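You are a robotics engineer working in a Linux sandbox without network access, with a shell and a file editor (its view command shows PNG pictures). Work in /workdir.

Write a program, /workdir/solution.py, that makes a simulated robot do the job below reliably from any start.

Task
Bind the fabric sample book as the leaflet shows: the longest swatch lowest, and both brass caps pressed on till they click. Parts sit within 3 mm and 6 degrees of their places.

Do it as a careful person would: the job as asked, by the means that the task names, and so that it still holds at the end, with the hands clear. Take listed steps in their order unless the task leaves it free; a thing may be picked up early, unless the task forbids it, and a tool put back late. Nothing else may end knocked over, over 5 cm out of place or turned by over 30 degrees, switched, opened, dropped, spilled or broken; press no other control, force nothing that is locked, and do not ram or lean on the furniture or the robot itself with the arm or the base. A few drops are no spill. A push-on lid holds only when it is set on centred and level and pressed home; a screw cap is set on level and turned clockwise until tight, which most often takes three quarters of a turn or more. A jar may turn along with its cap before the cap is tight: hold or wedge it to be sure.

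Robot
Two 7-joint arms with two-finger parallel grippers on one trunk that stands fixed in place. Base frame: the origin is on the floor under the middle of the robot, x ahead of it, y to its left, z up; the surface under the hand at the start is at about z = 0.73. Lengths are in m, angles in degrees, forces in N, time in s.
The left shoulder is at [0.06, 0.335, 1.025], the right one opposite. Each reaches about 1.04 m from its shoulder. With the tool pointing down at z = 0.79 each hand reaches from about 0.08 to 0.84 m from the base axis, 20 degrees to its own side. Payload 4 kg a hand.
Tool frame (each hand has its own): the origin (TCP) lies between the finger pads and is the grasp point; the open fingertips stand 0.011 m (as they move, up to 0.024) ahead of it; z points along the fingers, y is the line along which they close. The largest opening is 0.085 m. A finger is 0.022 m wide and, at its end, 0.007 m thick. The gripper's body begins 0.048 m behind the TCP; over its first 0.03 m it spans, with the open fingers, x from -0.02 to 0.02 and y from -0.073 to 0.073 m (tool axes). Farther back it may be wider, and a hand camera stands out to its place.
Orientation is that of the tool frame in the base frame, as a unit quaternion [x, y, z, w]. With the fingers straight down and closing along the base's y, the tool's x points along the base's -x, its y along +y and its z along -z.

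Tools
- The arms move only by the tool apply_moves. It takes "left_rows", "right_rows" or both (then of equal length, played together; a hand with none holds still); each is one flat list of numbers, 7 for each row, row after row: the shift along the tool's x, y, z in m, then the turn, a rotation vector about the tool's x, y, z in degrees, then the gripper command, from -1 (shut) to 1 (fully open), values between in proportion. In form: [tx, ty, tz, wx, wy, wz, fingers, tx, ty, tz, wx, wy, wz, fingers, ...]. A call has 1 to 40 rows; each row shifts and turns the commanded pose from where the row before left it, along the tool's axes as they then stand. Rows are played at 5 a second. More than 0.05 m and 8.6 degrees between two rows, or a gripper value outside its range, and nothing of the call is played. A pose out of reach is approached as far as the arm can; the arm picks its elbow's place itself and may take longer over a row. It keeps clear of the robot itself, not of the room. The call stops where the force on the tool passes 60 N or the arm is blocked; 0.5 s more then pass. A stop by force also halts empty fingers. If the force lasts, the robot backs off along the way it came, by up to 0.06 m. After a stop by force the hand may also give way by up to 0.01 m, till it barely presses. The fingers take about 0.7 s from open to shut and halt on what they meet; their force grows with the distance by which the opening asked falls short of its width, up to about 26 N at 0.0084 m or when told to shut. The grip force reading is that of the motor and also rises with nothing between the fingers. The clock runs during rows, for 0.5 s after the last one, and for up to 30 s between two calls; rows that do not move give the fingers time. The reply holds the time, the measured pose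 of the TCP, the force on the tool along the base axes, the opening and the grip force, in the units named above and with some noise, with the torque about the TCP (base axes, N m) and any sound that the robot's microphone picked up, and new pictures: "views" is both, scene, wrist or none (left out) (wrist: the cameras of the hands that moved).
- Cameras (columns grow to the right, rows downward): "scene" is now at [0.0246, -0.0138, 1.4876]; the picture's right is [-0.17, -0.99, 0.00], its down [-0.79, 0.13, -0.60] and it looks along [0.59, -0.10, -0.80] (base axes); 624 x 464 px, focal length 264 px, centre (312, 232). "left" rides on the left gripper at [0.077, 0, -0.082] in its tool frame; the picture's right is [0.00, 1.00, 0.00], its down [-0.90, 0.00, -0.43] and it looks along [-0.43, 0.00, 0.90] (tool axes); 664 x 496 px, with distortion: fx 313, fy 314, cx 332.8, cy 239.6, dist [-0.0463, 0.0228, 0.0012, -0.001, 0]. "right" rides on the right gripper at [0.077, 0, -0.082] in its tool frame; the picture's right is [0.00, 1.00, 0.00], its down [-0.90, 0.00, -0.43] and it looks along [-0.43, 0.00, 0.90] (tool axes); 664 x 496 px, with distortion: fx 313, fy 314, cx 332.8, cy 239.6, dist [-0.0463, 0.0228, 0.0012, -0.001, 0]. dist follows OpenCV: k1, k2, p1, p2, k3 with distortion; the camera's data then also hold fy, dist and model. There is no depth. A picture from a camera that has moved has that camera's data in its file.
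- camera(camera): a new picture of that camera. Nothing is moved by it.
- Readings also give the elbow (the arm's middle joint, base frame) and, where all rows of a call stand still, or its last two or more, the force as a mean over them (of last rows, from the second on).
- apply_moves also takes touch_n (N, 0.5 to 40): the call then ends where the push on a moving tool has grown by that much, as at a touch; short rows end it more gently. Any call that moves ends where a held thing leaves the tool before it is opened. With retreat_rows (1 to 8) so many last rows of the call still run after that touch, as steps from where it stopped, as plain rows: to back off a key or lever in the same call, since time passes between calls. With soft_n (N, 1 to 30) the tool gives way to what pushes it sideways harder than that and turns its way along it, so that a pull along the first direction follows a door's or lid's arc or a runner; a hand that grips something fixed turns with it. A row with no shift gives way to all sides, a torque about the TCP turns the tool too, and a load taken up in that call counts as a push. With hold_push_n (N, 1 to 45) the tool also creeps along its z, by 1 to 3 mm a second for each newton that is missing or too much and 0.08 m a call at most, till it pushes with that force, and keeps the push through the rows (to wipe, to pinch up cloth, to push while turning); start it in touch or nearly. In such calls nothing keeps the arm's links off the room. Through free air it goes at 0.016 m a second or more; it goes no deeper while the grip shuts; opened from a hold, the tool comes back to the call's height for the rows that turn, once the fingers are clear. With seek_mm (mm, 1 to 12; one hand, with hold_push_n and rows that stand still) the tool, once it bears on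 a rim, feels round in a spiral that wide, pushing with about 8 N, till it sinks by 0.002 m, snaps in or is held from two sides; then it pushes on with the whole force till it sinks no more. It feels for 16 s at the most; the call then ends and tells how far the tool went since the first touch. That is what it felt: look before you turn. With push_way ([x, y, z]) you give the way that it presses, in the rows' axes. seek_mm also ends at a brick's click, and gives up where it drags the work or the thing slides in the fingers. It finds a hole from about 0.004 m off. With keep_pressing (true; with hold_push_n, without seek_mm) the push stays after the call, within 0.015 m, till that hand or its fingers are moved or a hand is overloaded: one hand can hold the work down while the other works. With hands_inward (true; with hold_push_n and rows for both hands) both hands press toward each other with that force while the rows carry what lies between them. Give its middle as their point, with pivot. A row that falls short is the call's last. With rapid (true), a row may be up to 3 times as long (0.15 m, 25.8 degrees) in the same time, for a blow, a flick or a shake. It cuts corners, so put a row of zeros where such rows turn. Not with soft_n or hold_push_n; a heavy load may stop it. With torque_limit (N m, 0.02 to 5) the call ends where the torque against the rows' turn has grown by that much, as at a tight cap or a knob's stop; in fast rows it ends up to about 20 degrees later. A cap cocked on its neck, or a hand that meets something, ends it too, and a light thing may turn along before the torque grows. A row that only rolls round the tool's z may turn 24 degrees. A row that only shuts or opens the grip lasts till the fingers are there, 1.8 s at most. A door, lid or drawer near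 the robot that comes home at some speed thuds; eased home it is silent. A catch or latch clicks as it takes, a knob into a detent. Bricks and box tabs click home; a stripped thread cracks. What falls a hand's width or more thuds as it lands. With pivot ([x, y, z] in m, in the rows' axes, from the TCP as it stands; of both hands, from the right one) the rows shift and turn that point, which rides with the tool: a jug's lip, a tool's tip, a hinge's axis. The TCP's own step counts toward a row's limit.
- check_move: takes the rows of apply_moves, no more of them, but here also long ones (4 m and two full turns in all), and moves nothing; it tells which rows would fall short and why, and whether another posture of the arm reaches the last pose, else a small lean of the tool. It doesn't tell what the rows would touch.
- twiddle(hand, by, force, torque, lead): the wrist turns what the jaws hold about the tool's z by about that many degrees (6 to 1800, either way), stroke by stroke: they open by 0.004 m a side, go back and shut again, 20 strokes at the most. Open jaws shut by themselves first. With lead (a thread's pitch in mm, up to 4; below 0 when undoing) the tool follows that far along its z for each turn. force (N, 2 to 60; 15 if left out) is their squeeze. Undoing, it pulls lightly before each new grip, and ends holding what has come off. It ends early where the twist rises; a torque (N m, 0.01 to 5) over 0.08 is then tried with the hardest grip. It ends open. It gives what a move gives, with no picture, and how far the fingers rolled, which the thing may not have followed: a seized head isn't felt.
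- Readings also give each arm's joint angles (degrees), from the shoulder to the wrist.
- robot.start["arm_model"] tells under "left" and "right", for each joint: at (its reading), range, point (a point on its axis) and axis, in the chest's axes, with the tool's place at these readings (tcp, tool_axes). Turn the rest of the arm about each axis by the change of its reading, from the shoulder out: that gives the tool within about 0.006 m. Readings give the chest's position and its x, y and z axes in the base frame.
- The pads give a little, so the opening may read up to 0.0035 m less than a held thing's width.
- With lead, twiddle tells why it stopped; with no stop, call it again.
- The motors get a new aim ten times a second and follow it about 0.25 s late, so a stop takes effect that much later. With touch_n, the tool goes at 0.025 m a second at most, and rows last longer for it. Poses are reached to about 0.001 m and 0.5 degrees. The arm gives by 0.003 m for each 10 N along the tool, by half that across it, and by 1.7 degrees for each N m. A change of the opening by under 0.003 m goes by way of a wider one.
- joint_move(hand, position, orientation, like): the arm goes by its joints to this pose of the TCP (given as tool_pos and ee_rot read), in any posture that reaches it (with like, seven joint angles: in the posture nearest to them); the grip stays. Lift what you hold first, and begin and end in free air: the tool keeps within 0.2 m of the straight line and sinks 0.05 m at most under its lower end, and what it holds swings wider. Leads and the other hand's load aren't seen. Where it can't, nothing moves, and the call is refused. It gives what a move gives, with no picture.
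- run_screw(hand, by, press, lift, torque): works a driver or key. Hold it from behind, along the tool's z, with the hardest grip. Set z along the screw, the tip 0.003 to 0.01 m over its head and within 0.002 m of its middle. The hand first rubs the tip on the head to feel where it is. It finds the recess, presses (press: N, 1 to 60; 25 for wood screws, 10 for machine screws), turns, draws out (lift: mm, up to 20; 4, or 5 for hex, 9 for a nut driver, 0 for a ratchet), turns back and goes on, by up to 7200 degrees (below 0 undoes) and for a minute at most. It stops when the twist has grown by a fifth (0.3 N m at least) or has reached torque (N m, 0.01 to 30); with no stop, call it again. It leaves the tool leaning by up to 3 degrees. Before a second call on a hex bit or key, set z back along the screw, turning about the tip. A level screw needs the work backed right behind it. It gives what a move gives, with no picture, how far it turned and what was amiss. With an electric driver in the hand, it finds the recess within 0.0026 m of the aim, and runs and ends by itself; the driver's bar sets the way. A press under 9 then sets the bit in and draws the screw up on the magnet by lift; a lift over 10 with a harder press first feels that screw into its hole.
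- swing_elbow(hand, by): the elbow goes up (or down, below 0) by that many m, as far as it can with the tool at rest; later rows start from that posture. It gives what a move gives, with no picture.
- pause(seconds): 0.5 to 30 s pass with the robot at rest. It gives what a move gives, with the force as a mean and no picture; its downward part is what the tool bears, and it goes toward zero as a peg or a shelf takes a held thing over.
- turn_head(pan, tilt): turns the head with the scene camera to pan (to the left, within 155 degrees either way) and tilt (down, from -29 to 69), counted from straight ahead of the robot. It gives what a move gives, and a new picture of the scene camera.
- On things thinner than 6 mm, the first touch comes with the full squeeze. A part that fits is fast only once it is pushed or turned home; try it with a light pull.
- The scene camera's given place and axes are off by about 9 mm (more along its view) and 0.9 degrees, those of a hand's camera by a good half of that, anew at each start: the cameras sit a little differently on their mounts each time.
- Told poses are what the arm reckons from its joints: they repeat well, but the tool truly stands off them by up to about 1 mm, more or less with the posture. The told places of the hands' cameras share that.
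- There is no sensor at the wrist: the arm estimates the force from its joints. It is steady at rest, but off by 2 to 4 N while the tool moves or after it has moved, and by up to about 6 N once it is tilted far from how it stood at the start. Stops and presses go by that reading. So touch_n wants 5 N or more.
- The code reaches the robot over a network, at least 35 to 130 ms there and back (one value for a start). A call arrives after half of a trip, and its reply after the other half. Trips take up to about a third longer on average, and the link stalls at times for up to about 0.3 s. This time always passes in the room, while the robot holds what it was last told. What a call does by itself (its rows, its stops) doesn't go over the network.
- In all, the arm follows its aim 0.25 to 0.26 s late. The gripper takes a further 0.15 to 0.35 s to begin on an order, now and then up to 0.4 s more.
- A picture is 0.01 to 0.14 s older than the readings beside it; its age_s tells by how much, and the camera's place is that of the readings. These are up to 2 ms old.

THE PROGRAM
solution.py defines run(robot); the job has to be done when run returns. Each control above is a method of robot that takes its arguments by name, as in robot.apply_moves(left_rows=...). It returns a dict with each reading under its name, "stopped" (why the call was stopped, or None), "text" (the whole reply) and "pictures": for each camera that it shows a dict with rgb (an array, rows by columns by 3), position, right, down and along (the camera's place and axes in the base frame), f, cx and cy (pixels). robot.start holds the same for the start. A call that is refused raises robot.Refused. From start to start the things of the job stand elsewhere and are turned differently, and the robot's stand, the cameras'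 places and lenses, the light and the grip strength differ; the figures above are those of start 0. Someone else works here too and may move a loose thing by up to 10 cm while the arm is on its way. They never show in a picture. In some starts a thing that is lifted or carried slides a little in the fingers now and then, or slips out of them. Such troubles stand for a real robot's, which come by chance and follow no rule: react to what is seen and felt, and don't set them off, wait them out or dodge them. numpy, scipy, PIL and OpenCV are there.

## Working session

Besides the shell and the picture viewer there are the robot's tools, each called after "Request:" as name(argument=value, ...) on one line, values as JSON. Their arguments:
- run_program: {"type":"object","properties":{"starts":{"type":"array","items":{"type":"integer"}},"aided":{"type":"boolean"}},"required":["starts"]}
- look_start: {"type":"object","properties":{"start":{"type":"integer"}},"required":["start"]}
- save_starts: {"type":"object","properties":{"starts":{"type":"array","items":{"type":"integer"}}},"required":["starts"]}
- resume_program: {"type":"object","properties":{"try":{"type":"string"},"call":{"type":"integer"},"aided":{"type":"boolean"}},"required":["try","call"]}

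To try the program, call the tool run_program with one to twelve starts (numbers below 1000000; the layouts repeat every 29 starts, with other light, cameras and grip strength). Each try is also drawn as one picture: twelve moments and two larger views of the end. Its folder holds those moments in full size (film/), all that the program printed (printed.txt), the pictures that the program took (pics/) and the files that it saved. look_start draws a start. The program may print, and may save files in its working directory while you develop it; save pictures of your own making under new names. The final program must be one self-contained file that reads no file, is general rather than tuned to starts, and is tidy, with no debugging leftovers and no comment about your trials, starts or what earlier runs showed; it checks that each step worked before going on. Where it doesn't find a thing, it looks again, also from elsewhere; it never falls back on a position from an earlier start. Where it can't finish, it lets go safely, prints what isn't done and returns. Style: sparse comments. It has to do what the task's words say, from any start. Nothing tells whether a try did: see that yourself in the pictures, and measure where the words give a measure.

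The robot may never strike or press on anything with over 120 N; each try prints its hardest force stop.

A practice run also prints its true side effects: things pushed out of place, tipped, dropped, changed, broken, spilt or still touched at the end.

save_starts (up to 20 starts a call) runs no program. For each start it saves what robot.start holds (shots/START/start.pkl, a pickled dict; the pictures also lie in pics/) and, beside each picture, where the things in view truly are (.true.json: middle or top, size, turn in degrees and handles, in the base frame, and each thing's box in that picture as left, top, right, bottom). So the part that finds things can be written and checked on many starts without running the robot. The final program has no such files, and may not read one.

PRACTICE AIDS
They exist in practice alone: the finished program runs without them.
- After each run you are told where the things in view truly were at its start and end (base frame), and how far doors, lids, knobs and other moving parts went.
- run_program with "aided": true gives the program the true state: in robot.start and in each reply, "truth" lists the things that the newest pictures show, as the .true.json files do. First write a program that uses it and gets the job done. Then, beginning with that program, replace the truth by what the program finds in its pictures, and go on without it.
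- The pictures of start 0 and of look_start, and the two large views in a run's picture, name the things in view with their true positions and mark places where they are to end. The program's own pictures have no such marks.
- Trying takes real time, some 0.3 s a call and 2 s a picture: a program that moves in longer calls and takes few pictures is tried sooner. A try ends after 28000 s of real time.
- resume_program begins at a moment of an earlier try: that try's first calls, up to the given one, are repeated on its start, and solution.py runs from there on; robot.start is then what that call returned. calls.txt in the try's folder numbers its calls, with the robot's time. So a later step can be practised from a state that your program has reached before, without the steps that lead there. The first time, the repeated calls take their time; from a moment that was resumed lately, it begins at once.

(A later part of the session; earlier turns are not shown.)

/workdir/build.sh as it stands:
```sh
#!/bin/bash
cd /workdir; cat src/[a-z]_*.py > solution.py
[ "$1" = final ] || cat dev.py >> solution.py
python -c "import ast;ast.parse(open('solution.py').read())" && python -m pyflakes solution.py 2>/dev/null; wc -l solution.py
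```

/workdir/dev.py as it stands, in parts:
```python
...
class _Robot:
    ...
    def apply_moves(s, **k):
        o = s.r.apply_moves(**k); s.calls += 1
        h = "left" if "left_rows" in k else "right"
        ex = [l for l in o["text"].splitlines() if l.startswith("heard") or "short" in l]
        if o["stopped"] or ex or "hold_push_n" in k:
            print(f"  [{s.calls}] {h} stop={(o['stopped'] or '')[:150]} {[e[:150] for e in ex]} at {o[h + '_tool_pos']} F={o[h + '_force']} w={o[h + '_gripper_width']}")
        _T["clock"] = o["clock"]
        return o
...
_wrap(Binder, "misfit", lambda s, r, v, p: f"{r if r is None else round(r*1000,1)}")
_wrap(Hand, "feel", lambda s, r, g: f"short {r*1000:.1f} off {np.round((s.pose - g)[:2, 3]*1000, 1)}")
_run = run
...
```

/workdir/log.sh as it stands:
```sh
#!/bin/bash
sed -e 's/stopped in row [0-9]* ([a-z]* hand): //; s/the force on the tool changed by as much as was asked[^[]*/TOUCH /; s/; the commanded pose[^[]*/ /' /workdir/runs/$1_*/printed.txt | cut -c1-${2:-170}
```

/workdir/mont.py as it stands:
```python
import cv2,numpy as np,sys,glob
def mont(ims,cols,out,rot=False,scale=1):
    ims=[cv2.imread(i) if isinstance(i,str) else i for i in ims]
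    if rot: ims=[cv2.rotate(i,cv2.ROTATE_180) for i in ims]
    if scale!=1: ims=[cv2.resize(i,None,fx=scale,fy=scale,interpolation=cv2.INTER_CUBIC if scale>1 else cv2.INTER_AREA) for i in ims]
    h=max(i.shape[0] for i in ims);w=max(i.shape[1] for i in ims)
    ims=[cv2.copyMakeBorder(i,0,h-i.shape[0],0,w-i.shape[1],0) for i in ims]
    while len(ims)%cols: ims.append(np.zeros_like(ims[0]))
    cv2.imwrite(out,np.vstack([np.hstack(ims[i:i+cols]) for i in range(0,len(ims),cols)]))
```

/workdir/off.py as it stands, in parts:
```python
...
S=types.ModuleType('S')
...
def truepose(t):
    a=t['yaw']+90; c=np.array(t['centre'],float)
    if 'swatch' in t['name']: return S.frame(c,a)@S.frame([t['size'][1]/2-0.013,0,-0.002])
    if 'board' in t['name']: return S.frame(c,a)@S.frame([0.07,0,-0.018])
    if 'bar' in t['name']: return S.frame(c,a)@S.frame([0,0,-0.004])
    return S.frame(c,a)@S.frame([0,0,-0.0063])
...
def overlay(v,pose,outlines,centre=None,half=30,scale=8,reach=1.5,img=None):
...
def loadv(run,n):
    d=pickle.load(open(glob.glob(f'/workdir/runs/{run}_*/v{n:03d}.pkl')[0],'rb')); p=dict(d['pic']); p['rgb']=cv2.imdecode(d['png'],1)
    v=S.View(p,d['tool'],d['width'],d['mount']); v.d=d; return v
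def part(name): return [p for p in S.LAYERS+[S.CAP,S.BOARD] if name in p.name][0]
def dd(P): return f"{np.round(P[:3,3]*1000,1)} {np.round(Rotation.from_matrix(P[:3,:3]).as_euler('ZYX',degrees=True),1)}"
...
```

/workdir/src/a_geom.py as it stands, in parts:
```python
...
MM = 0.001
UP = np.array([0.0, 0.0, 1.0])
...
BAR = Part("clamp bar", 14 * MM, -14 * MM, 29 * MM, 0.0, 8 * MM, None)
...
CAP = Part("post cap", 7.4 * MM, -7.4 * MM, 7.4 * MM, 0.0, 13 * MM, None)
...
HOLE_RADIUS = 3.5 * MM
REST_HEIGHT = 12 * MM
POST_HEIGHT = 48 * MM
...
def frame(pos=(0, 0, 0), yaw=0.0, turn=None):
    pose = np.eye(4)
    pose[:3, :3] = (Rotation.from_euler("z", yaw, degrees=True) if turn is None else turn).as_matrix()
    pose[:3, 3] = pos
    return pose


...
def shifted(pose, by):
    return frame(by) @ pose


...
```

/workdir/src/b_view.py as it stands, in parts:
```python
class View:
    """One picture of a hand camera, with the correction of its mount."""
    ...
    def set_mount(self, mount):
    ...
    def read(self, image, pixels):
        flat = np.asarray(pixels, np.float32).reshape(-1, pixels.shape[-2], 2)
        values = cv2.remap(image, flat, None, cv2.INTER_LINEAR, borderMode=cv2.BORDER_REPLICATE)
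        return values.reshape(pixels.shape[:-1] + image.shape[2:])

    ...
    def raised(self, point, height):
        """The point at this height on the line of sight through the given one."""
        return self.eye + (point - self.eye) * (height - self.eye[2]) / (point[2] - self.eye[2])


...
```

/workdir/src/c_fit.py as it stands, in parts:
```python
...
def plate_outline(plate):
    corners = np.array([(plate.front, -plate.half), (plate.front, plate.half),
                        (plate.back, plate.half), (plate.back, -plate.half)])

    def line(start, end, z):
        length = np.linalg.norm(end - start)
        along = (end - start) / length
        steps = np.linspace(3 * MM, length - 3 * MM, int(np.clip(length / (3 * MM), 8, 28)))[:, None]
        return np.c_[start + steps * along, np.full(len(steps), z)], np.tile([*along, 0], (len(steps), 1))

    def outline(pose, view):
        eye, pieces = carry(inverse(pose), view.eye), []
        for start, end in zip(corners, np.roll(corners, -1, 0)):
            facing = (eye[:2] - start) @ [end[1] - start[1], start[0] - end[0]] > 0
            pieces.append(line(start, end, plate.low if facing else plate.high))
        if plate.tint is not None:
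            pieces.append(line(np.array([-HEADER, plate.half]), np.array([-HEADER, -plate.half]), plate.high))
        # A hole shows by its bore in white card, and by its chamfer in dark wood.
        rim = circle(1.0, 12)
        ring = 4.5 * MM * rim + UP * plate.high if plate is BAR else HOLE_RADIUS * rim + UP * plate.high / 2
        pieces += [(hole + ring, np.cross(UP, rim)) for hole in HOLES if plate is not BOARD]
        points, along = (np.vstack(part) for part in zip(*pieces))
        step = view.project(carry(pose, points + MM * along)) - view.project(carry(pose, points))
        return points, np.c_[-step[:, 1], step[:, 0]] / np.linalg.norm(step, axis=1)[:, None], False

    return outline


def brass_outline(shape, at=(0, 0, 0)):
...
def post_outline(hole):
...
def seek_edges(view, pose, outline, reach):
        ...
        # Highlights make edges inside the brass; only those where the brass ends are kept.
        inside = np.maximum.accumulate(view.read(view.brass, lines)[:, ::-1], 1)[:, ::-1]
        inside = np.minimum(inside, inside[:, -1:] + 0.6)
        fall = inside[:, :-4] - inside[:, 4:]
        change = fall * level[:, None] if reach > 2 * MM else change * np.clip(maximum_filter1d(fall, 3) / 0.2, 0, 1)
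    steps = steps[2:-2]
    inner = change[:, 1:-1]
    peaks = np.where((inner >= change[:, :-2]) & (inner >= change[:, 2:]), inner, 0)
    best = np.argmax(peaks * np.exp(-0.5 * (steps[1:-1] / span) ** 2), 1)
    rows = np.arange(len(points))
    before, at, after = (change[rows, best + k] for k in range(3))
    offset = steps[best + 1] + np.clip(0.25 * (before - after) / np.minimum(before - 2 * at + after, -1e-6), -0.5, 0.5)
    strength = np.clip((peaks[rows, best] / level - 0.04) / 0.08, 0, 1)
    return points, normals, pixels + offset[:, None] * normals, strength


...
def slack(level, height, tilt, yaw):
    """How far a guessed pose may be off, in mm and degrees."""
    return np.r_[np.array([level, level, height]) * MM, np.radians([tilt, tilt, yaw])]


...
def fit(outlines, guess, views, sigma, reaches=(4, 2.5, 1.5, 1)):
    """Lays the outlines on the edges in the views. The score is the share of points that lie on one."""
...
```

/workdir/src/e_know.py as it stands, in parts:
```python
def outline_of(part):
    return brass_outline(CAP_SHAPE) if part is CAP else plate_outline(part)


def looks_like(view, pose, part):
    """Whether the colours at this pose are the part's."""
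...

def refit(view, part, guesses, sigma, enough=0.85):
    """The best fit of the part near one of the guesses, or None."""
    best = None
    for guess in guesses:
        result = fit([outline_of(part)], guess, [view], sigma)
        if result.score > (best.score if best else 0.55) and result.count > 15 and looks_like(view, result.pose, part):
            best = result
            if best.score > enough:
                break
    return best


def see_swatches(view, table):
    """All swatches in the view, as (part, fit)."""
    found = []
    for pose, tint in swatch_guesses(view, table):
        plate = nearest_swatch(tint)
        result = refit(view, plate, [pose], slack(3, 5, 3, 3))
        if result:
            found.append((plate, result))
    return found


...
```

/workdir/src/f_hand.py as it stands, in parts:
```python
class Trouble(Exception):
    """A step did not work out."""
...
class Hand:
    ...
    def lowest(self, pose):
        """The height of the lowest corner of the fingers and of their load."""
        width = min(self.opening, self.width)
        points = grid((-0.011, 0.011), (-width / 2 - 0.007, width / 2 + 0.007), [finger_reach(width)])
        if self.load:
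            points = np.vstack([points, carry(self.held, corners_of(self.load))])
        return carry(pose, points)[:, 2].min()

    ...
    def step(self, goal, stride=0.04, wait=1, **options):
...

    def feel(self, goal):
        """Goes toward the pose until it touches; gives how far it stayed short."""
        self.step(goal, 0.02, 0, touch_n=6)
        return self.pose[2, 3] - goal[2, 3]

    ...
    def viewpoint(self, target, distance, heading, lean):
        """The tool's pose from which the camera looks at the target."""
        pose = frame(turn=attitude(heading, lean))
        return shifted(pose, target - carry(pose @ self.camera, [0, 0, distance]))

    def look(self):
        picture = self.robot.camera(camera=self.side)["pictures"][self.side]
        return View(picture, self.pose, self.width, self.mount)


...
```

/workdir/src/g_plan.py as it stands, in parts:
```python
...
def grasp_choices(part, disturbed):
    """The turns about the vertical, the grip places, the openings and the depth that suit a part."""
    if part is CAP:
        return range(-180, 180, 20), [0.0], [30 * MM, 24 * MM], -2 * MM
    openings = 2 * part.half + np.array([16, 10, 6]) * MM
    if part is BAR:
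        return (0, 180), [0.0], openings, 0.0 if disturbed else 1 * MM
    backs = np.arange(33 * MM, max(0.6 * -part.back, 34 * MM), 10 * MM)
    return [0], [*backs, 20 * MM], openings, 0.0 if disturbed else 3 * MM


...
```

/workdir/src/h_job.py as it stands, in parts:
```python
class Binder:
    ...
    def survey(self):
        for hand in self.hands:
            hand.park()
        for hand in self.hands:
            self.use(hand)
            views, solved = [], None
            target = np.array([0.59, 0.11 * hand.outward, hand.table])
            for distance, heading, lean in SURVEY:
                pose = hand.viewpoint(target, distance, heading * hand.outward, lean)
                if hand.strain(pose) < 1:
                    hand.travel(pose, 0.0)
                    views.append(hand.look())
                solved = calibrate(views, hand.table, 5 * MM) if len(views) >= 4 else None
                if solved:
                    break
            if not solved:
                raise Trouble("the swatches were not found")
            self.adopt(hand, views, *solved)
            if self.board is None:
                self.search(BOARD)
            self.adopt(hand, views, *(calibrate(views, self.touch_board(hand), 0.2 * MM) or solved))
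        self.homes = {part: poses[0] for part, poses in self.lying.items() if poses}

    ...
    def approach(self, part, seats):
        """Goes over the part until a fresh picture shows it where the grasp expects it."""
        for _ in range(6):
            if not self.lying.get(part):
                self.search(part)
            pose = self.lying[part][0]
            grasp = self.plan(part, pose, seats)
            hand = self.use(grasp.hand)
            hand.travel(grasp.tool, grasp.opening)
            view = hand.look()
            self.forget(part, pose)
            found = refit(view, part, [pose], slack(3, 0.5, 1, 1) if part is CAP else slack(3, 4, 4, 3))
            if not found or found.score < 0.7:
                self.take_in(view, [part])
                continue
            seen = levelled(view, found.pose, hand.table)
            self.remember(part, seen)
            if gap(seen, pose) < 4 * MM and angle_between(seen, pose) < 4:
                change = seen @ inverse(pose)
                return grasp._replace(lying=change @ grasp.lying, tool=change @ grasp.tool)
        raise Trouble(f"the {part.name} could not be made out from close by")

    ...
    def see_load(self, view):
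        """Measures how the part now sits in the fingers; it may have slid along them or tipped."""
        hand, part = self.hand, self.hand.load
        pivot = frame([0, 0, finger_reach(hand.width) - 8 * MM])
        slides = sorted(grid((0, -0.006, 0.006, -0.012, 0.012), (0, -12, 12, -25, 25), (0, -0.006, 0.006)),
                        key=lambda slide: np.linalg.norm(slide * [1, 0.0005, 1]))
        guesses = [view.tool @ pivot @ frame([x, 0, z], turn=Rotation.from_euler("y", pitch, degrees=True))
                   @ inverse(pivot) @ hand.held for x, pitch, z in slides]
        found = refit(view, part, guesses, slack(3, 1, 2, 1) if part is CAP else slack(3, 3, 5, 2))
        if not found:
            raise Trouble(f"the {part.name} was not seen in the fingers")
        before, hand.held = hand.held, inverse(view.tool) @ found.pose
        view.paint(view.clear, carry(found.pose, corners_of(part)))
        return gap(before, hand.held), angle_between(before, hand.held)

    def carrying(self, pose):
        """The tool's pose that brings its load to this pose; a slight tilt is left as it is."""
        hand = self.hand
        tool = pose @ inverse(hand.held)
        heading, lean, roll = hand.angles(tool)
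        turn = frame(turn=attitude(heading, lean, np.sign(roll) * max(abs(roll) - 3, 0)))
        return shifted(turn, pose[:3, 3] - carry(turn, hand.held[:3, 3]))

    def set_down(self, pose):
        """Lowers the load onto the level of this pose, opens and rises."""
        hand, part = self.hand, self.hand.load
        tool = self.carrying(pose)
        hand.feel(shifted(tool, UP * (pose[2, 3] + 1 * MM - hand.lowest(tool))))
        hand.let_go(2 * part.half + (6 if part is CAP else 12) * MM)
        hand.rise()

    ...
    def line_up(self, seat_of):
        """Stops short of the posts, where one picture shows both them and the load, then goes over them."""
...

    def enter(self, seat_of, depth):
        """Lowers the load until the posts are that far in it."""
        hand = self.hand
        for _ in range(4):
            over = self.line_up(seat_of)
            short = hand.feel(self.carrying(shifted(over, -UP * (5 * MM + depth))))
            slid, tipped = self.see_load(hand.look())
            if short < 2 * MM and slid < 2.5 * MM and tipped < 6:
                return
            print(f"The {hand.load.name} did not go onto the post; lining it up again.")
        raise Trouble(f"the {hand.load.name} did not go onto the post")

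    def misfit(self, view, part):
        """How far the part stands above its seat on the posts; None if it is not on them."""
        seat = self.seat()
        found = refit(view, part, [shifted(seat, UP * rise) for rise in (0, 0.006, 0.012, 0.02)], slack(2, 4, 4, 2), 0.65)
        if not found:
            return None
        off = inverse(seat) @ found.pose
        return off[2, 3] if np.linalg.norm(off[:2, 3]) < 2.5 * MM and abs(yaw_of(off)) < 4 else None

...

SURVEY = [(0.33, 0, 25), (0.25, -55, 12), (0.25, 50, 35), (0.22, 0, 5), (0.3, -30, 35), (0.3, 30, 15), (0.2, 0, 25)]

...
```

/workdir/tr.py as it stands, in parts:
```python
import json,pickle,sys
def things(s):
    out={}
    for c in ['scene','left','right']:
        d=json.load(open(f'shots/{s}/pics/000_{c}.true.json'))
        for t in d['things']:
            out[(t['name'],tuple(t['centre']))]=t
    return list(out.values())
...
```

View /workdir/v/a.png

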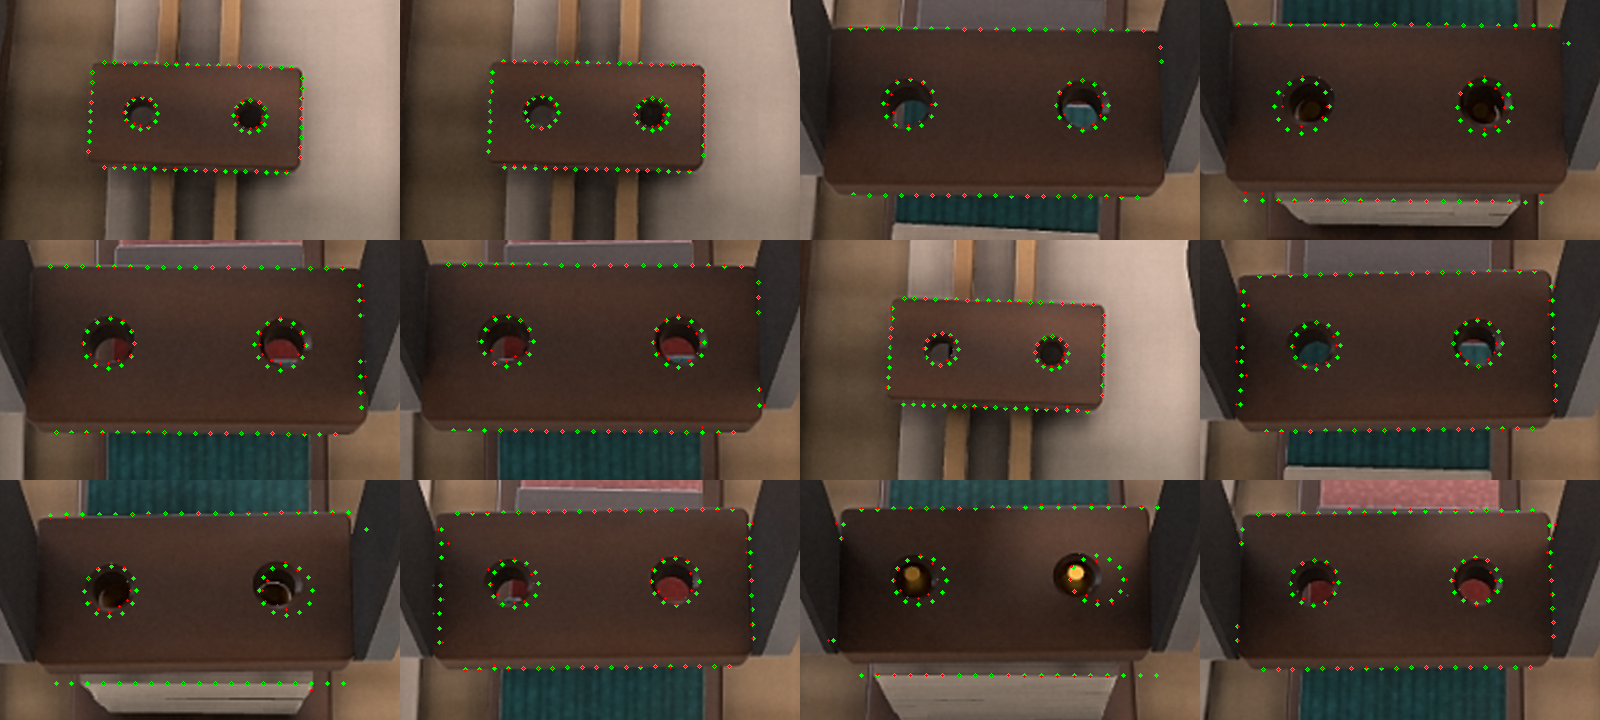

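```bash
cd /workdir && python - <<'E'
def sub(p,*pairs):
    s=open(p).read()
    for a,b in pairs:
        assert a in s,(p,a); s=s.replace(a,b)
    open(p,'w').write(s)
open('ed.py','w').write('''def sub(p,*pairs):
    p='/workdir/'+p; s=open(p).read()
    for a,b in pairs:
        assert s.count(a)==1,(p,a,s.count(a)); s=s.replace(a,b)
    open(p,'w').write(s)
def between(p,a,b,new):
    p='/workdir/'+p; s=open(p).read(); i=s.index(a); j=s.index(b,i) if b else len(s)
    open(p,'w').write(s[:i]+new+s[j:])
''')
from ed import *
sub('src/c_fit.py',
("""                        (plate.back, plate.half), (plate.back, -plate.half)])
""","""                        (plate.back, plate.half), (plate.back, -plate.half)])
    if plate is BAR:
        corners -= np.sign(corners) * BAR_ROUNDING
"""),
("4.5 * MM * rim + UP","4.3 * MM * rim + UP"),
("    best = np.argmax(peaks * np.exp(-0.5 * (steps[1:-1] / span) ** 2), 1)",
 "    best = np.argmax(np.tanh(peaks / (0.25 * level[:, None])) * np.exp(-0.5 * (steps[1:-1] / span) ** 2), 1)"))
sub('src/a_geom.py',("REST_HEIGHT =","BAR_ROUNDING = 0.25 * MM\nREST_HEIGHT ="))
between('src/e_know.py','def refit','def see_swatches','''def refit(view, part, guesses, sigma):
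    """The best fit of the part near one of the guesses, or None. The earlier guesses are the likelier."""
    best, bar = None, 0.55
    for guess, reaches in [(guesses[0], (1.5, 1, 1))] + [(guess, (4, 2.5, 1.5, 1)) for guess in guesses]:
        result = fit([outline_of(part)], guess, [view], sigma, reaches)
        if result.score > bar and result.count > 15 and looks_like(view, result.pose, part):
            best, bar = result, result.score + 0.04
            if best.score > 0.9:
                break
    return best


''')
sub('src/f_hand.py',
("return View(picture, self.pose, self.width, self.mount)","return View(picture, self.pose, self.width + (5 * MM if self.load else 0), self.mount)"),
('''    def feel(self, goal):
        """Goes toward the pose until it touches; gives how far it stayed short."""
        self.step(goal, 0.02, 0, touch_n=6)
''','''    def feel(self, goal, force=6):
        """Goes down toward the pose until it touches; gives how far it stayed short."""
        self.step(goal, 0.02, 0, touch_n=force)
'''))
sub('src/g_plan.py',("""    backs = np.arange(33 * MM, max(0.6 * -part.back, 34 * MM), 10 * MM)
    return [0], [*backs, 20 * MM], openings""","""    return [0], np.arange(15 * MM, 0.8 * -part.back, 10 * MM), openings"""))
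sub('src/h_job.py',
("""            target = np.array([0.59, 0.11 * hand.outward, hand.table])
            for distance, heading, lean in SURVEY:
                pose = hand.viewpoint(target, distance, heading * hand.outward, lean)
""","""            for x, y, distance, heading, lean in SURVEY:
                pose = hand.viewpoint(np.array([x, y * hand.outward, hand.table]), distance, heading * hand.outward, lean)
"""),
("if len(views) >= 4 else None","if len(views) >= 5 else None"),
("SURVEY = [(0.33, 0, 25), (0.25, -55, 12), (0.25, 50, 35), (0.22, 0, 5), (0.3, -30, 35), (0.3, 30, 15), (0.2, 0, 25)]",
"""# Where an arm looks first: the spot's x and outward y, the camera's distance, the heading and the lean.
SURVEY = [(0.52, 0.19, 0.26, -80, 15), (0.67, 0.02, 0.26, -35, 30), (0.58, 0.12, 0.33, 0, 25), (0.52, 0.02, 0.26, 35, 12),
          (0.65, 0.18, 0.26, 80, 28), (0.60, 0.10, 0.22, 0, 10), (0.60, 0.10, 0.30, -50, 35), (0.60, 0.20, 0.30, 50, 20)]"""),
("""            found = refit(view, part, [pose], slack(3, 0.5, 1, 1) if part is CAP else slack(3, 4, 4, 3))
""","""            guesses = [shifted(pose, view.raised(pose[:3, 3], pose[2, 3] + rise) - pose[:3, 3])
                       for rise in ([0] if part is CAP else [0, 0.006, -0.006, 0.012, -0.012])]
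            found = refit(view, part, guesses, slack(3, 0.5, 1, 1) if part is CAP else slack(3, 4, 4, 3))
"""),
("slack(2, 4, 4, 2), 0.65)","slack(2, 4, 4, 2))"),
("slack(3, 1, 2, 1) if part is CAP else slack(3, 3, 5, 2))","slack(3, 1, 2, 1) if part is CAP else slack(3, 3, 2 if part is BAR else 5, 2))"),
("hand.feel(shifted(tool, UP * (pose[2, 3] + 1 * MM - hand.lowest(tool))))","hand.feel(shifted(tool, UP * (pose[2, 3] + 1 * MM - hand.lowest(tool))), 9)"),
)
between('src/h_job.py','    def enter(','    def misfit','''    def enter(self, seat_of, depth):
        """Lowers the load until the posts are in it."""
        hand = self.hand
        for _ in range(4):
            over = self.line_up(seat_of)
            hand.feel(self.carrying(shifted(over, -UP * (5 * MM + depth))), 9)
            before = hand.held
            slid, tipped = self.see_load(hand.look())
            if slid < 2 * MM and tipped < 4:
                hand.held = before
            off = (hand.pose @ hand.held - over)[:3, 3]
            if np.linalg.norm(off[:2]) < 2.2 * MM or off[2] < -8 * MM:
                return
            print(f"The {hand.load.name} missed the post; lining it up again.")
        raise Trouble(f"the {hand.load.name} did not go onto the post")

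''')
E
cat > t6.py <<'E'
from off import *
ims=[]
for n in (51,52,53,54,55,59,63,64,65,66,125,126):
    v=loadv('009',n); t=[t for t in v.d['truth'] if 'bar' in t['name']][0]; P=truepose(t)
    if v.d['load']: v.width+=0.005; v.set_mount(v.d['mount'])
    f=S.refit(v,S.BAR,[S.shifted(P,[0.001,0.000,-0.002])],S.slack(3,4,2,2)); print(n,dd(f.pose),dd(P),t['tilt'],round(f.score,2),f.count)
E
python t6.py; python t3.py 'sw,post cap,bar'; ./build.sh
```

```text
51 [692.9  46.4 742.6] [ 5.4 -0.5  0.8] [692.  47. 742.] [4. 0. 0.] 0 0.75 80
52 [692.6  46.5 742.8] [ 5.4 -0.2  0.8] [692.  47. 742.] [4. 0. 0.] 0 0.76 80
53 [740.8 -44.7 812.2] [ 6.5 -2.3 -0.5] [740. -44. 812.] [5. 0. 0.] 1 0.94 68
54 [768.3 -43.4 791.3] [ 3.8  0.9 -0.1] [766. -43. 787.] [3. 0. 0.] 2 0.68 66
55 [732.8 -45.9 811.3] [ 3.  -0.7  0.1] [733. -46. 812.] [2. 0. 0.] 3 0.84 70
59 [733.6 -46.2 812.5] [ 2.5 -2.1  0.6] [734. -45. 813.] [1. 0. 0.] 2 0.87 68
63 [689.2  46.3 743.1] [ 4.9 -0.5  0.5] [689.  47. 742.] [4. 0. 0.] 0 0.79 80
64 [738.5 -42.8 806.1] [ 5.9 -2.8  0.7] [738. -42. 806.] [5. 0. 0.] 0 0.95 76
65 [767.  -43.8 788.7] [ 5.  -0.3  0.3] [766. -43. 788.] [4. 0. 0.] 1 0.9 77
66 [733.1 -47.3 806.3] [ 5.8 -2.1  0.2] [733. -46. 806.] [4. 0. 0.] 0 0.92 75
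{('blue', 'vis'): 28, ('yellow', 'vis'): 42, ('yellow', 'ok'): 39, ('green', 'vis'): 43, ('green', 'ok'): 44, ('pink', 'vis'): 56, ('pink', 'ok'): 57, ('grey', 'vis'): 43, ('grey', 'ok'): 48, ('red', 'vis'): 43, ('red', 'ok'): 43, ('teal', 'vis'): 47, ('teal', 'ok'): 49, ('bar', 'vis'): 43, ('bar', 'ok'): 33, ('post cap', 'vis'): 95, ('post cap', 'ok'): 92, ('blue', 'ok'): 31} 37.804980993270874
yellow [0.71 0.82 0.95] green [0.62 0.73 0.94] pink [0.71 0.83 0.95] grey [0.72 0.8  0.9 ] red [0.66 0.75 0.89] teal [0.77 0.82 0.89] bar [0.74 0.76 0.85] post cap [0.66 0.86 0.95] blue [0.62 0.81 0.91] 
miss 28 false 47
1194 solution.pyTraceback (most recent call last):
  File "/workdir/t6.py", line 6, in <module>
    f=S.refit(v,S.BAR,[S.shifted(P,[0.001,0.000,-0.002])],S.slack(3,4,2,2)); print(n,dd(f.pose),dd(P),t['tilt'],round(f.score,2),f.count)
                                                                                        ^^^^^^
AttributeError: 'NoneType' object has no attribute 'pose'
```

Request:
run_program(starts=[0], aided=true)

```text
start 0: the program crashed; ended at 89 s after 42 calls; force stops 0; side effects: book blue is still touched; picture: runs/010_start0/film.png
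truly, at the start (base frame, m): sample book back board middle [0.692, -0.048, 0.76], turned -90.0 degrees; blue twill swatch middle [0.704, -0.129, 0.744], turned -88.0 degrees; yellow tweed swatch middle [0.726, 0.125, 0.744], turned -86.0 degrees; green velvet swatch middle [0.565, -0.211, 0.744], turned -88.0 degrees; pink linen swatch middle [0.575, 0.038, 0.744], turned -86.0 degrees; grey wool swatch middle [0.562, 0.113, 0.744], turned -86.0 degrees; red canvas swatch middle [0.705, -0.205, 0.744], turned -88.0 degrees; teal corduroy swatch middle [0.542, -0.136, 0.744], turned -88.0 degrees; sample book clamp bar middle [0.692, 0.047, 0.746], turned -86.0 degrees; brass post cap middle [0.475, 0.095, 0.736], turned 8.0 degrees; brass post cap middle [0.514, -0.276, 0.736], turned -169.0 degrees; ribbed card rest middle [0.659, 0.082, 0.736], turned -86.0 degrees; black screw foot middle [0.715, -0.485, 0.841], turned -90.0 degrees; ribbed card rest middle [0.643, -0.17, 0.736], turned -88.0 degrees; grey leg baluster middle [0.715, -0.485, 0.796], turned -90.0 degrees; dark leg collar middle [0.715, -0.485, 0.778], turned -90.0 degrees
truly, at the end (base frame, m): sample book back board middle [0.692, -0.048, 0.76], turned -90.0 degrees; blue twill swatch middle [0.696, -0.048, 0.787], turned -90.0 degrees; yellow tweed swatch middle [0.726, 0.125, 0.744], turned -86.0 degrees; green velvet swatch middle [0.565, -0.211, 0.744], turned -88.0 degrees; pink linen swatch middle [0.575, 0.038, 0.744], turned -86.0 degrees; grey wool swatch middle [0.562, 0.113, 0.744], turned -86.0 degrees; red canvas swatch middle [0.705, -0.205, 0.744], turned -88.0 degrees; teal corduroy swatch middle [0.542, -0.136, 0.744], turned -88.0 degrees; sample book clamp bar middle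 [0.692, 0.047, 0.746], turned -86.0 degrees; brass post cap middle [0.475, 0.095, 0.736], turned 8.0 degrees; ribbed card rest middle [0.659, 0.082, 0.736], turned -86.0 degrees; ribbed card rest middle [0.643, -0.17, 0.736], turned -88.0 degrees; sample book leaflet middle [0.942, -0.048, 0.863], turned -90.0 degrees; new beech bobbin middle [0.775, -0.355, 0.742], turned -90.0 degrees; split grey bobbin middle [0.715, -0.485, 0.76], turned -90.0 degrees
ight survey t=53.4
 v9 [25] right survey t=55.7
 v10 [27] right survey t=58.2
    adopt right [-3.1 -2.4  5.6] [0.42 0.42 0.1 ] table 0.7297 known [('post', 2), ('grey', 1), ('pink', 1), ('blue', 1), ('green', 1), ('teal', 1), ('yellow', 1), ('clamp', 1), ('red', 1)] board [760.7 -48.5 742.3] [0.1 0.  0. ]
  [30] right stop=stopped in row 1 (right hand): the force on the tool changed by as much as was asked; the commanded pose now lies on the row's line, as far along as t [] at [0.6705, -0.0481, 0.766] F=[-0.8, -1.1, 3.0] w=0.0
    feel short 5.3 off [-0.2  0.6]
    adopt right [-3.2 -2.3  5.7] [0.43 0.44 0.11] table 0.7295 known [('post', 2), ('grey', 1), ('pink', 1), ('blue', 1), ('green', 1), ('teal', 1), ('yellow', 1), ('clamp', 1), ('red', 1)] board [760.7 -48.5 742.1] [0.1 0.  0. ]
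 v11 [33] right approach t=78.3
    approach blue swatch right [ 770.6 -126.7  741.5] [2.2 0.  0. ] ang [ 2. 20.  0.] open 0.060 back 0.035 truth [([0.704, -0.129, 0.744], 2.0, 0)]
    feel short -0.8 off [-0.1 -0.6]
 v12 [40] right line_up t=86.4
    see_load slid 1.1 tipped 1.9 at [730.6 -48.2 805.3] [ 0.7 -1.2  1.5] truth [([0.664, -0.049, 0.807], 1.0, 1)]
    find_posts True [762.5 -48.4 741.5] [0. 0. 0.]
Traceback (most recent call last):
  File "solution.py", line 1194, in run
    _run(r); print("calls", r.calls, "pictures", _T["n"], "cpu", round(_tm.process_time() - t0), "clock", _T["clock"])
    ~~~~^^^
  File "solution.py", line 1142, in run
    binder.bind()
    ~~~~~~~~~~~^^
  File "solution.py", line 787, in bind
    self.insist(f"put the {part.name} on the posts", self.lay, part)
    ~~~~~~~~~~~^^^^^^^^^^^^^^^^^^^^^^^^^^^^^^^^^^^^^^^^^^^^^^^^^^^^^
  File "solution.py", line 797, in insist
    return step(subject, attempt)
  File "solution.py", line 1093, in lay
    self.enter(self.seat, 7 * MM)
    ~~~~~~~~~~^^^^^^^^^^^^^^^^^^^
  File "solution.py", line 1057, in enter
    hand.feel(self.carrying(shifted(over, -UP * (5 * MM + depth))), 9)
    ~~~~~~~~~^^^^^^^^^^^^^^^^^^^^^^^^^^^^^^^^^^^^^^^^^^^^^^^^^^^^^^^^^
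  File "solution.py", line 1180, in g
    r = f(self, *a, **k); print("   ", name, show(self, r, *a)); return r
                                             ~~~~^^^^^^^^^^^^^
TypeError: <lambda>() takes 3 positional arguments but 4 were given
```

```bash
cd /workdir && sed -i 's/lambda s, r, g: f"short/lambda s, r, g, *a: f"short/' dev.py && python - <<'E'
from ed import *
sub('dev.py',("stop={(o['stopped'] or '')[:150]}","stop={'TOUCH' if 'as was asked' in (o['stopped'] or '') else (o['stopped'] or '')[:110]}"))
E
./build.sh
```

```text
1194 solution.py
```

Request:
run_program(starts=[0], aided=true)

```text
start 0: the program ran to its end; ended at 291 s after 217 calls; force stops 0; side effects: none; picture: runs/011_start0/film.png
truly, at the start (base frame, m): sample book back board middle [0.692, -0.048, 0.76], turned -90.0 degrees; blue twill swatch middle [0.704, -0.129, 0.744], turned -88.0 degrees; yellow tweed swatch middle [0.726, 0.125, 0.744], turned -86.0 degrees; green velvet swatch middle [0.565, -0.211, 0.744], turned -88.0 degrees; pink linen swatch middle [0.575, 0.038, 0.744], turned -86.0 degrees; grey wool swatch middle [0.562, 0.113, 0.744], turned -86.0 degrees; red canvas swatch middle [0.705, -0.205, 0.744], turned -88.0 degrees; teal corduroy swatch middle [0.542, -0.136, 0.744], turned -88.0 degrees; sample book clamp bar middle [0.692, 0.047, 0.746], turned -86.0 degrees; brass post cap middle [0.475, 0.095, 0.736], turned 8.0 degrees; brass post cap middle [0.514, -0.276, 0.736], turned -169.0 degrees; ribbed card rest middle [0.659, 0.082, 0.736], turned -86.0 degrees; black screw foot middle [0.715, -0.485, 0.841], turned -90.0 degrees; ribbed card rest middle [0.643, -0.17, 0.736], turned -88.0 degrees; grey leg baluster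 middle [0.715, -0.485, 0.796], turned -90.0 degrees; dark leg collar middle [0.715, -0.485, 0.778], turned -90.0 degrees
truly, at the end (base frame, m): sample book back board middle [0.693, -0.049, 0.76], turned -90.0 degrees; blue twill swatch middle [0.696, -0.049, 0.744], turned -89.0 degrees; yellow tweed swatch middle [0.704, -0.049, 0.749], turned -89.0 degrees; green velvet swatch middle [0.713, -0.049, 0.753], turned -90.0 degrees; pink linen swatch middle [0.721, -0.049, 0.758], turned -90.0 degrees; grey wool swatch middle [0.73, -0.049, 0.762], turned -90.0 degrees; red canvas swatch middle [0.738, -0.049, 0.767], turned -89.0 degrees; teal corduroy swatch middle [0.747, -0.049, 0.771], turned -90.0 degrees; sample book clamp bar middle [0.762, -0.049, 0.777], turned -90.0 degrees; black screw foot middle [0.715, -0.485, 0.841], turned -90.0 degrees; grey leg baluster middle [0.715, -0.485, 0.796], turned -90.0 degrees; dark leg collar middle [0.715, -0.485, 0.778], turned -90.0 degrees; split grey bobbin middle [0.715, -0.485, 0.76], turned -90.0 degrees; ribbed card rest middle [0.643, -0.17, 0.736], turned -88.0 degrees; new beech bobbin middle [0.775, -0.355, 0.742], turned -90.0 degrees
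right [692.4  46.9 741.7] [3.9 0.  0. ] ang [ 4. 20.  0.] open 0.074 back 0.000 truth [([0.692, 0.047, 0.746], 4.0, 0)]
    feel short 0.3 off [ 0.3 -0.4]
 v40 [164] right line_up t=228.1
    see_load slid 0.9 tipped 2.0 at [732.  -51.6 805.2] [ 1.7 -2.  -0.9] truth [([0.732, -0.051, 0.81], 2.0, 1)]
    find_posts True [762.9 -49.2 741.7] [0.6 0.  0. ]
    feel short 0.2 off [0.4 0.3]
 v41 [170] right enter t=233.3
    see_load slid 1.4 tipped 0.7 at [763.3 -49.2 784.2] [ 0.6  0.4 -1.5] truth [([0.763, -0.049, 0.788], 1.0, 2)]
    feel short 0.0 off [ 0.1 -0.3]
 v42 [175] right look_at_book t=237.9
    find_posts True [763.1 -49.4 741.7] [1. 0. 0.]
    misfit 0.2
 v43 [177] right approach t=240.5
    approach post cap right [ 514.2 -275.9  729.7] [0. 0. 0.] ang [ 0. 20.  0.] open 0.030 back 0.000 truth [([0.514, -0.276, 0.736], -79.0, 0)]
    feel short 0.1 off [-0.1 -0. ]
 v44 [183] right line_up t=249.0
    see_load slid 0.5 tipped 0.1 at [732.8 -34.3 799.1] [ 0.9 -0.2  0.4] truth [([0.733, -0.035, 0.806], -79.0, 1)]
    find_posts True [763.2 -48.8 741.7] [1.1 0.  0. ]
    feel short -0.4 off [-0.2 -0.6]
 v45 [188] right enter t=253.3
    see_load slid 0.2 tipped 0.2 at [762.9 -34.3 784.2] [ 0.9 -0.   0.3] truth [([0.763, -0.034, 0.791], -79.0, 1)]
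  [189] right stop= ['heard: snap'] at [0.7619, -0.0342, 0.8079] F=[-3.1, -3.3, 13.5] w=0.0148
 v46 [194] right look_at_book t=261.0
    find_posts False [763.2 -48.8 741.7] [1.1 0.  0. ]
 v47 [196] right search t=263.0
 v48 [198] right look_at_book t=265.2
    find_posts True [763.2 -48.6 741.7] [0.7 0.  0. ]
 v49 [200] right approach t=267.9
    approach post cap right [475.2  94.6 729.7] [-0.  0.  0.] ang [-0. 20.  0.] open 0.030 back 0.000 truth [([0.475, 0.095, 0.736], 98.0, 0)]
    feel short -0.0 off [0.3 0.2]
 v50 [206] right line_up t=276.1
    see_load slid 0.3 tipped 0.3 at [733.6 -65.  799.1] [0.9 0.  0.2] truth [([0.734, -0.065, 0.806], 99.0, 0), ([0.763, -0.034, 0.789], -83.0, 0)]
    find_posts True [762.5 -48.6 741.7] [-1.7  0.   0. ]
    feel short -0.2 off [ 0.9 -0.5]
 v51 [210] right enter t=279.3
    see_load slid 0.7 tipped 0.1 at [762.2 -63.9 784.4] [-1.8  0.2 -0.2] truth [([0.762, -0.064, 0.791], 96.0, 0), ([0.763, -0.034, 0.789], -83.0, 0)]
  [211] right stop= ['heard: snap'] at [0.7614, -0.064, 0.8081] F=[-6.2, -2.7, 14.2] w=0.0148
 v52 [216] right look_at_book t=287.2
    find_posts True [762.8 -49.  741.7] [-0.2  0.   0. ]
The book is bound.
calls 217 pictures 52 cpu 34 clock 290.7
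```

View /workdir/v/a.png

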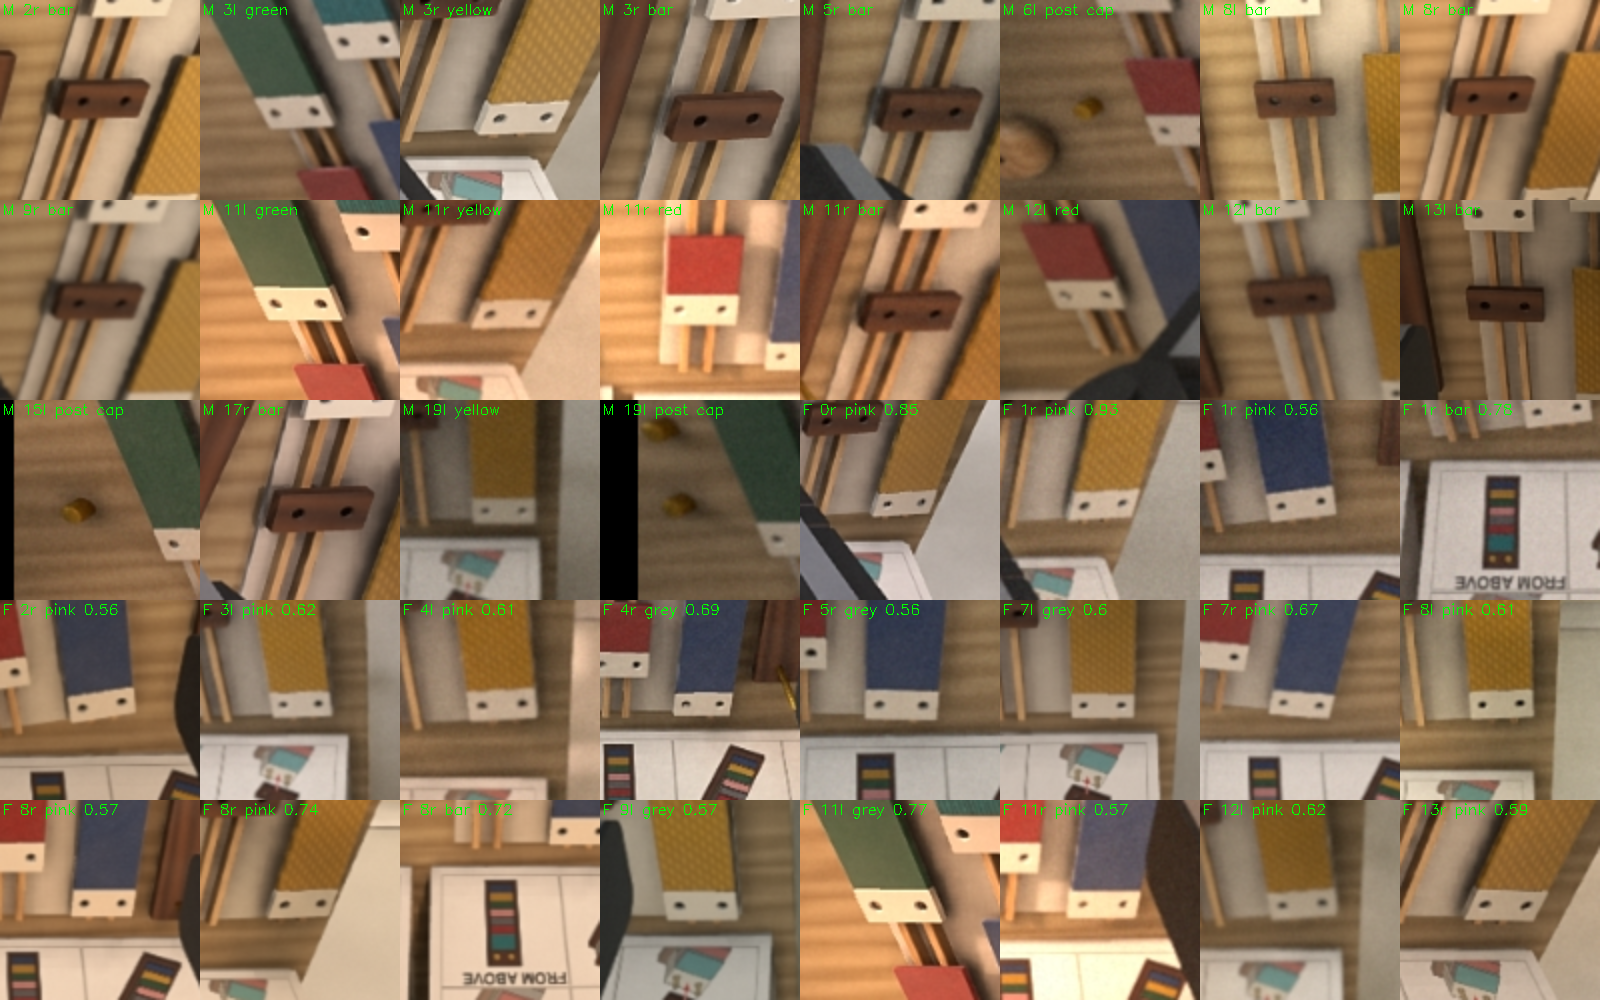

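```bash
cd /workdir && ./log.sh 011 | grep -c . ; ./log.sh 011 | grep -E "misfit|missed|Trying|TOUCH|enter" -A1 | grep -E "misfit|missed|Trying|TOUCH|see_load" | cut -c1-150; cat > t6.py <<'E'
from off import *
ims=[]
B=S.frame([0.763,-0.049,0.7417],0.5); seat=S.UP*0.0395
for n,cp in ((44,()),(46,(0,)),(48,(0,)),(50,(0,)),(52,(0,1))):
    v=loadv('011',n)
    o=[S.brass_outline(S.CAP_SHAPE,h+seat) if i in cp else S.post_outline(h) for i,h in enumerate(S.HOLES)]
    f=S.fit(o,B,[v],S.slack(3,.3,.1,3)); print(n,dd(f.pose),round(f.score,2),f.count)
    ims.append(cv2.rotate(overlay(v,f.pose,o,B[:3,3]+[0,0,0.045],80,4),cv2.ROTATE_180)[170:470])
mont(ims,2,'v/a.png')
E
python t6.py
```

```text
151
  [15] left stop=TOUCH [] at [0.6752, -0.046, 0.7672] F=[-2.0, -0.4, 0.0] w=0.0
  [30] right stop=TOUCH [] at [0.6713, -0.048, 0.7661] F=[-0.9, -1.2, 2.0] w=0.0
    see_load slid 1.2 tipped 1.9 at [763.1 -48.  788. ] [-0.2 -2.1  0.9] truth [([0.696, -0.048, 0.789], 0.0, 1)]
    misfit 1.4
    see_load slid 1.1 tipped 1.3 at [762.1 -45.8 783.1] [ 1.  -1.1  3.6] truth [([0.704, -0.048, 0.787], 1.0, 2)]
    misfit 1.0
    see_load slid 0.3 tipped 0.6 at [762.5 -47.5 782.6] [0.  0.  0.5] truth [([0.713, -0.048, 0.786], 0.0, 1)]
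    misfit 1.2
    see_load slid 0.4 tipped 0.4 at [762.5 -48.1 782.3] [ 0.4  0.5 -0.4] truth [([0.721, -0.049, 0.786], 1.0, 2)]
    misfit 0.3
    see_load slid 0.4 tipped 0.3 at [763.5 -47.1 787.8] [ 0.8 -0.8  1.4] truth [([0.731, -0.048, 0.791], 1.0, 1)]
    misfit 1.3
    see_load slid 0.6 tipped 0.8 at [763.4 -48.  787.7] [ 1.5 -0.7  2.2] truth [([0.739, -0.049, 0.79], 2.0, 1)]
    misfit 0.7
    see_load slid 0.2 tipped 0.1 at [763.4 -48.5 787.7] [-0.5  0.  -0.8] truth [([0.748, -0.048, 0.79], 0.0, 2)]
    misfit 0.3
    see_load slid 1.4 tipped 0.7 at [763.3 -49.2 784.2] [ 0.6  0.4 -1.5] truth [([0.763, -0.049, 0.788], 1.0, 2)]
    misfit 0.2
    see_load slid 0.2 tipped 0.2 at [762.9 -34.3 784.2] [ 0.9 -0.   0.3] truth [([0.763, -0.034, 0.791], -79.0, 1)]
    see_load slid 0.7 tipped 0.1 at [762.2 -63.9 784.4] [-1.8  0.2 -0.2] truth [([0.762, -0.064, 0.791], 96.0, 0), ([0.763, -0.034, 0.789], -83.0, 0)]
44 [763.2 -48.7 741.7] [1.1 0.  0. ] 1.0 38
46 [762.9 -48.9 741.7] [ 1. -0. -0.] 0.62 52
48 [763.1 -49.  741.6] [ 0.6 -0.   0. ] 0.75 51
50 [762.5 -48.6 741.7] [-1.7 -0.  -0. ] 0.88 51
52 [762.7 -49.  741.7] [ 0.2 -0.   0. ] 0.73 64
```

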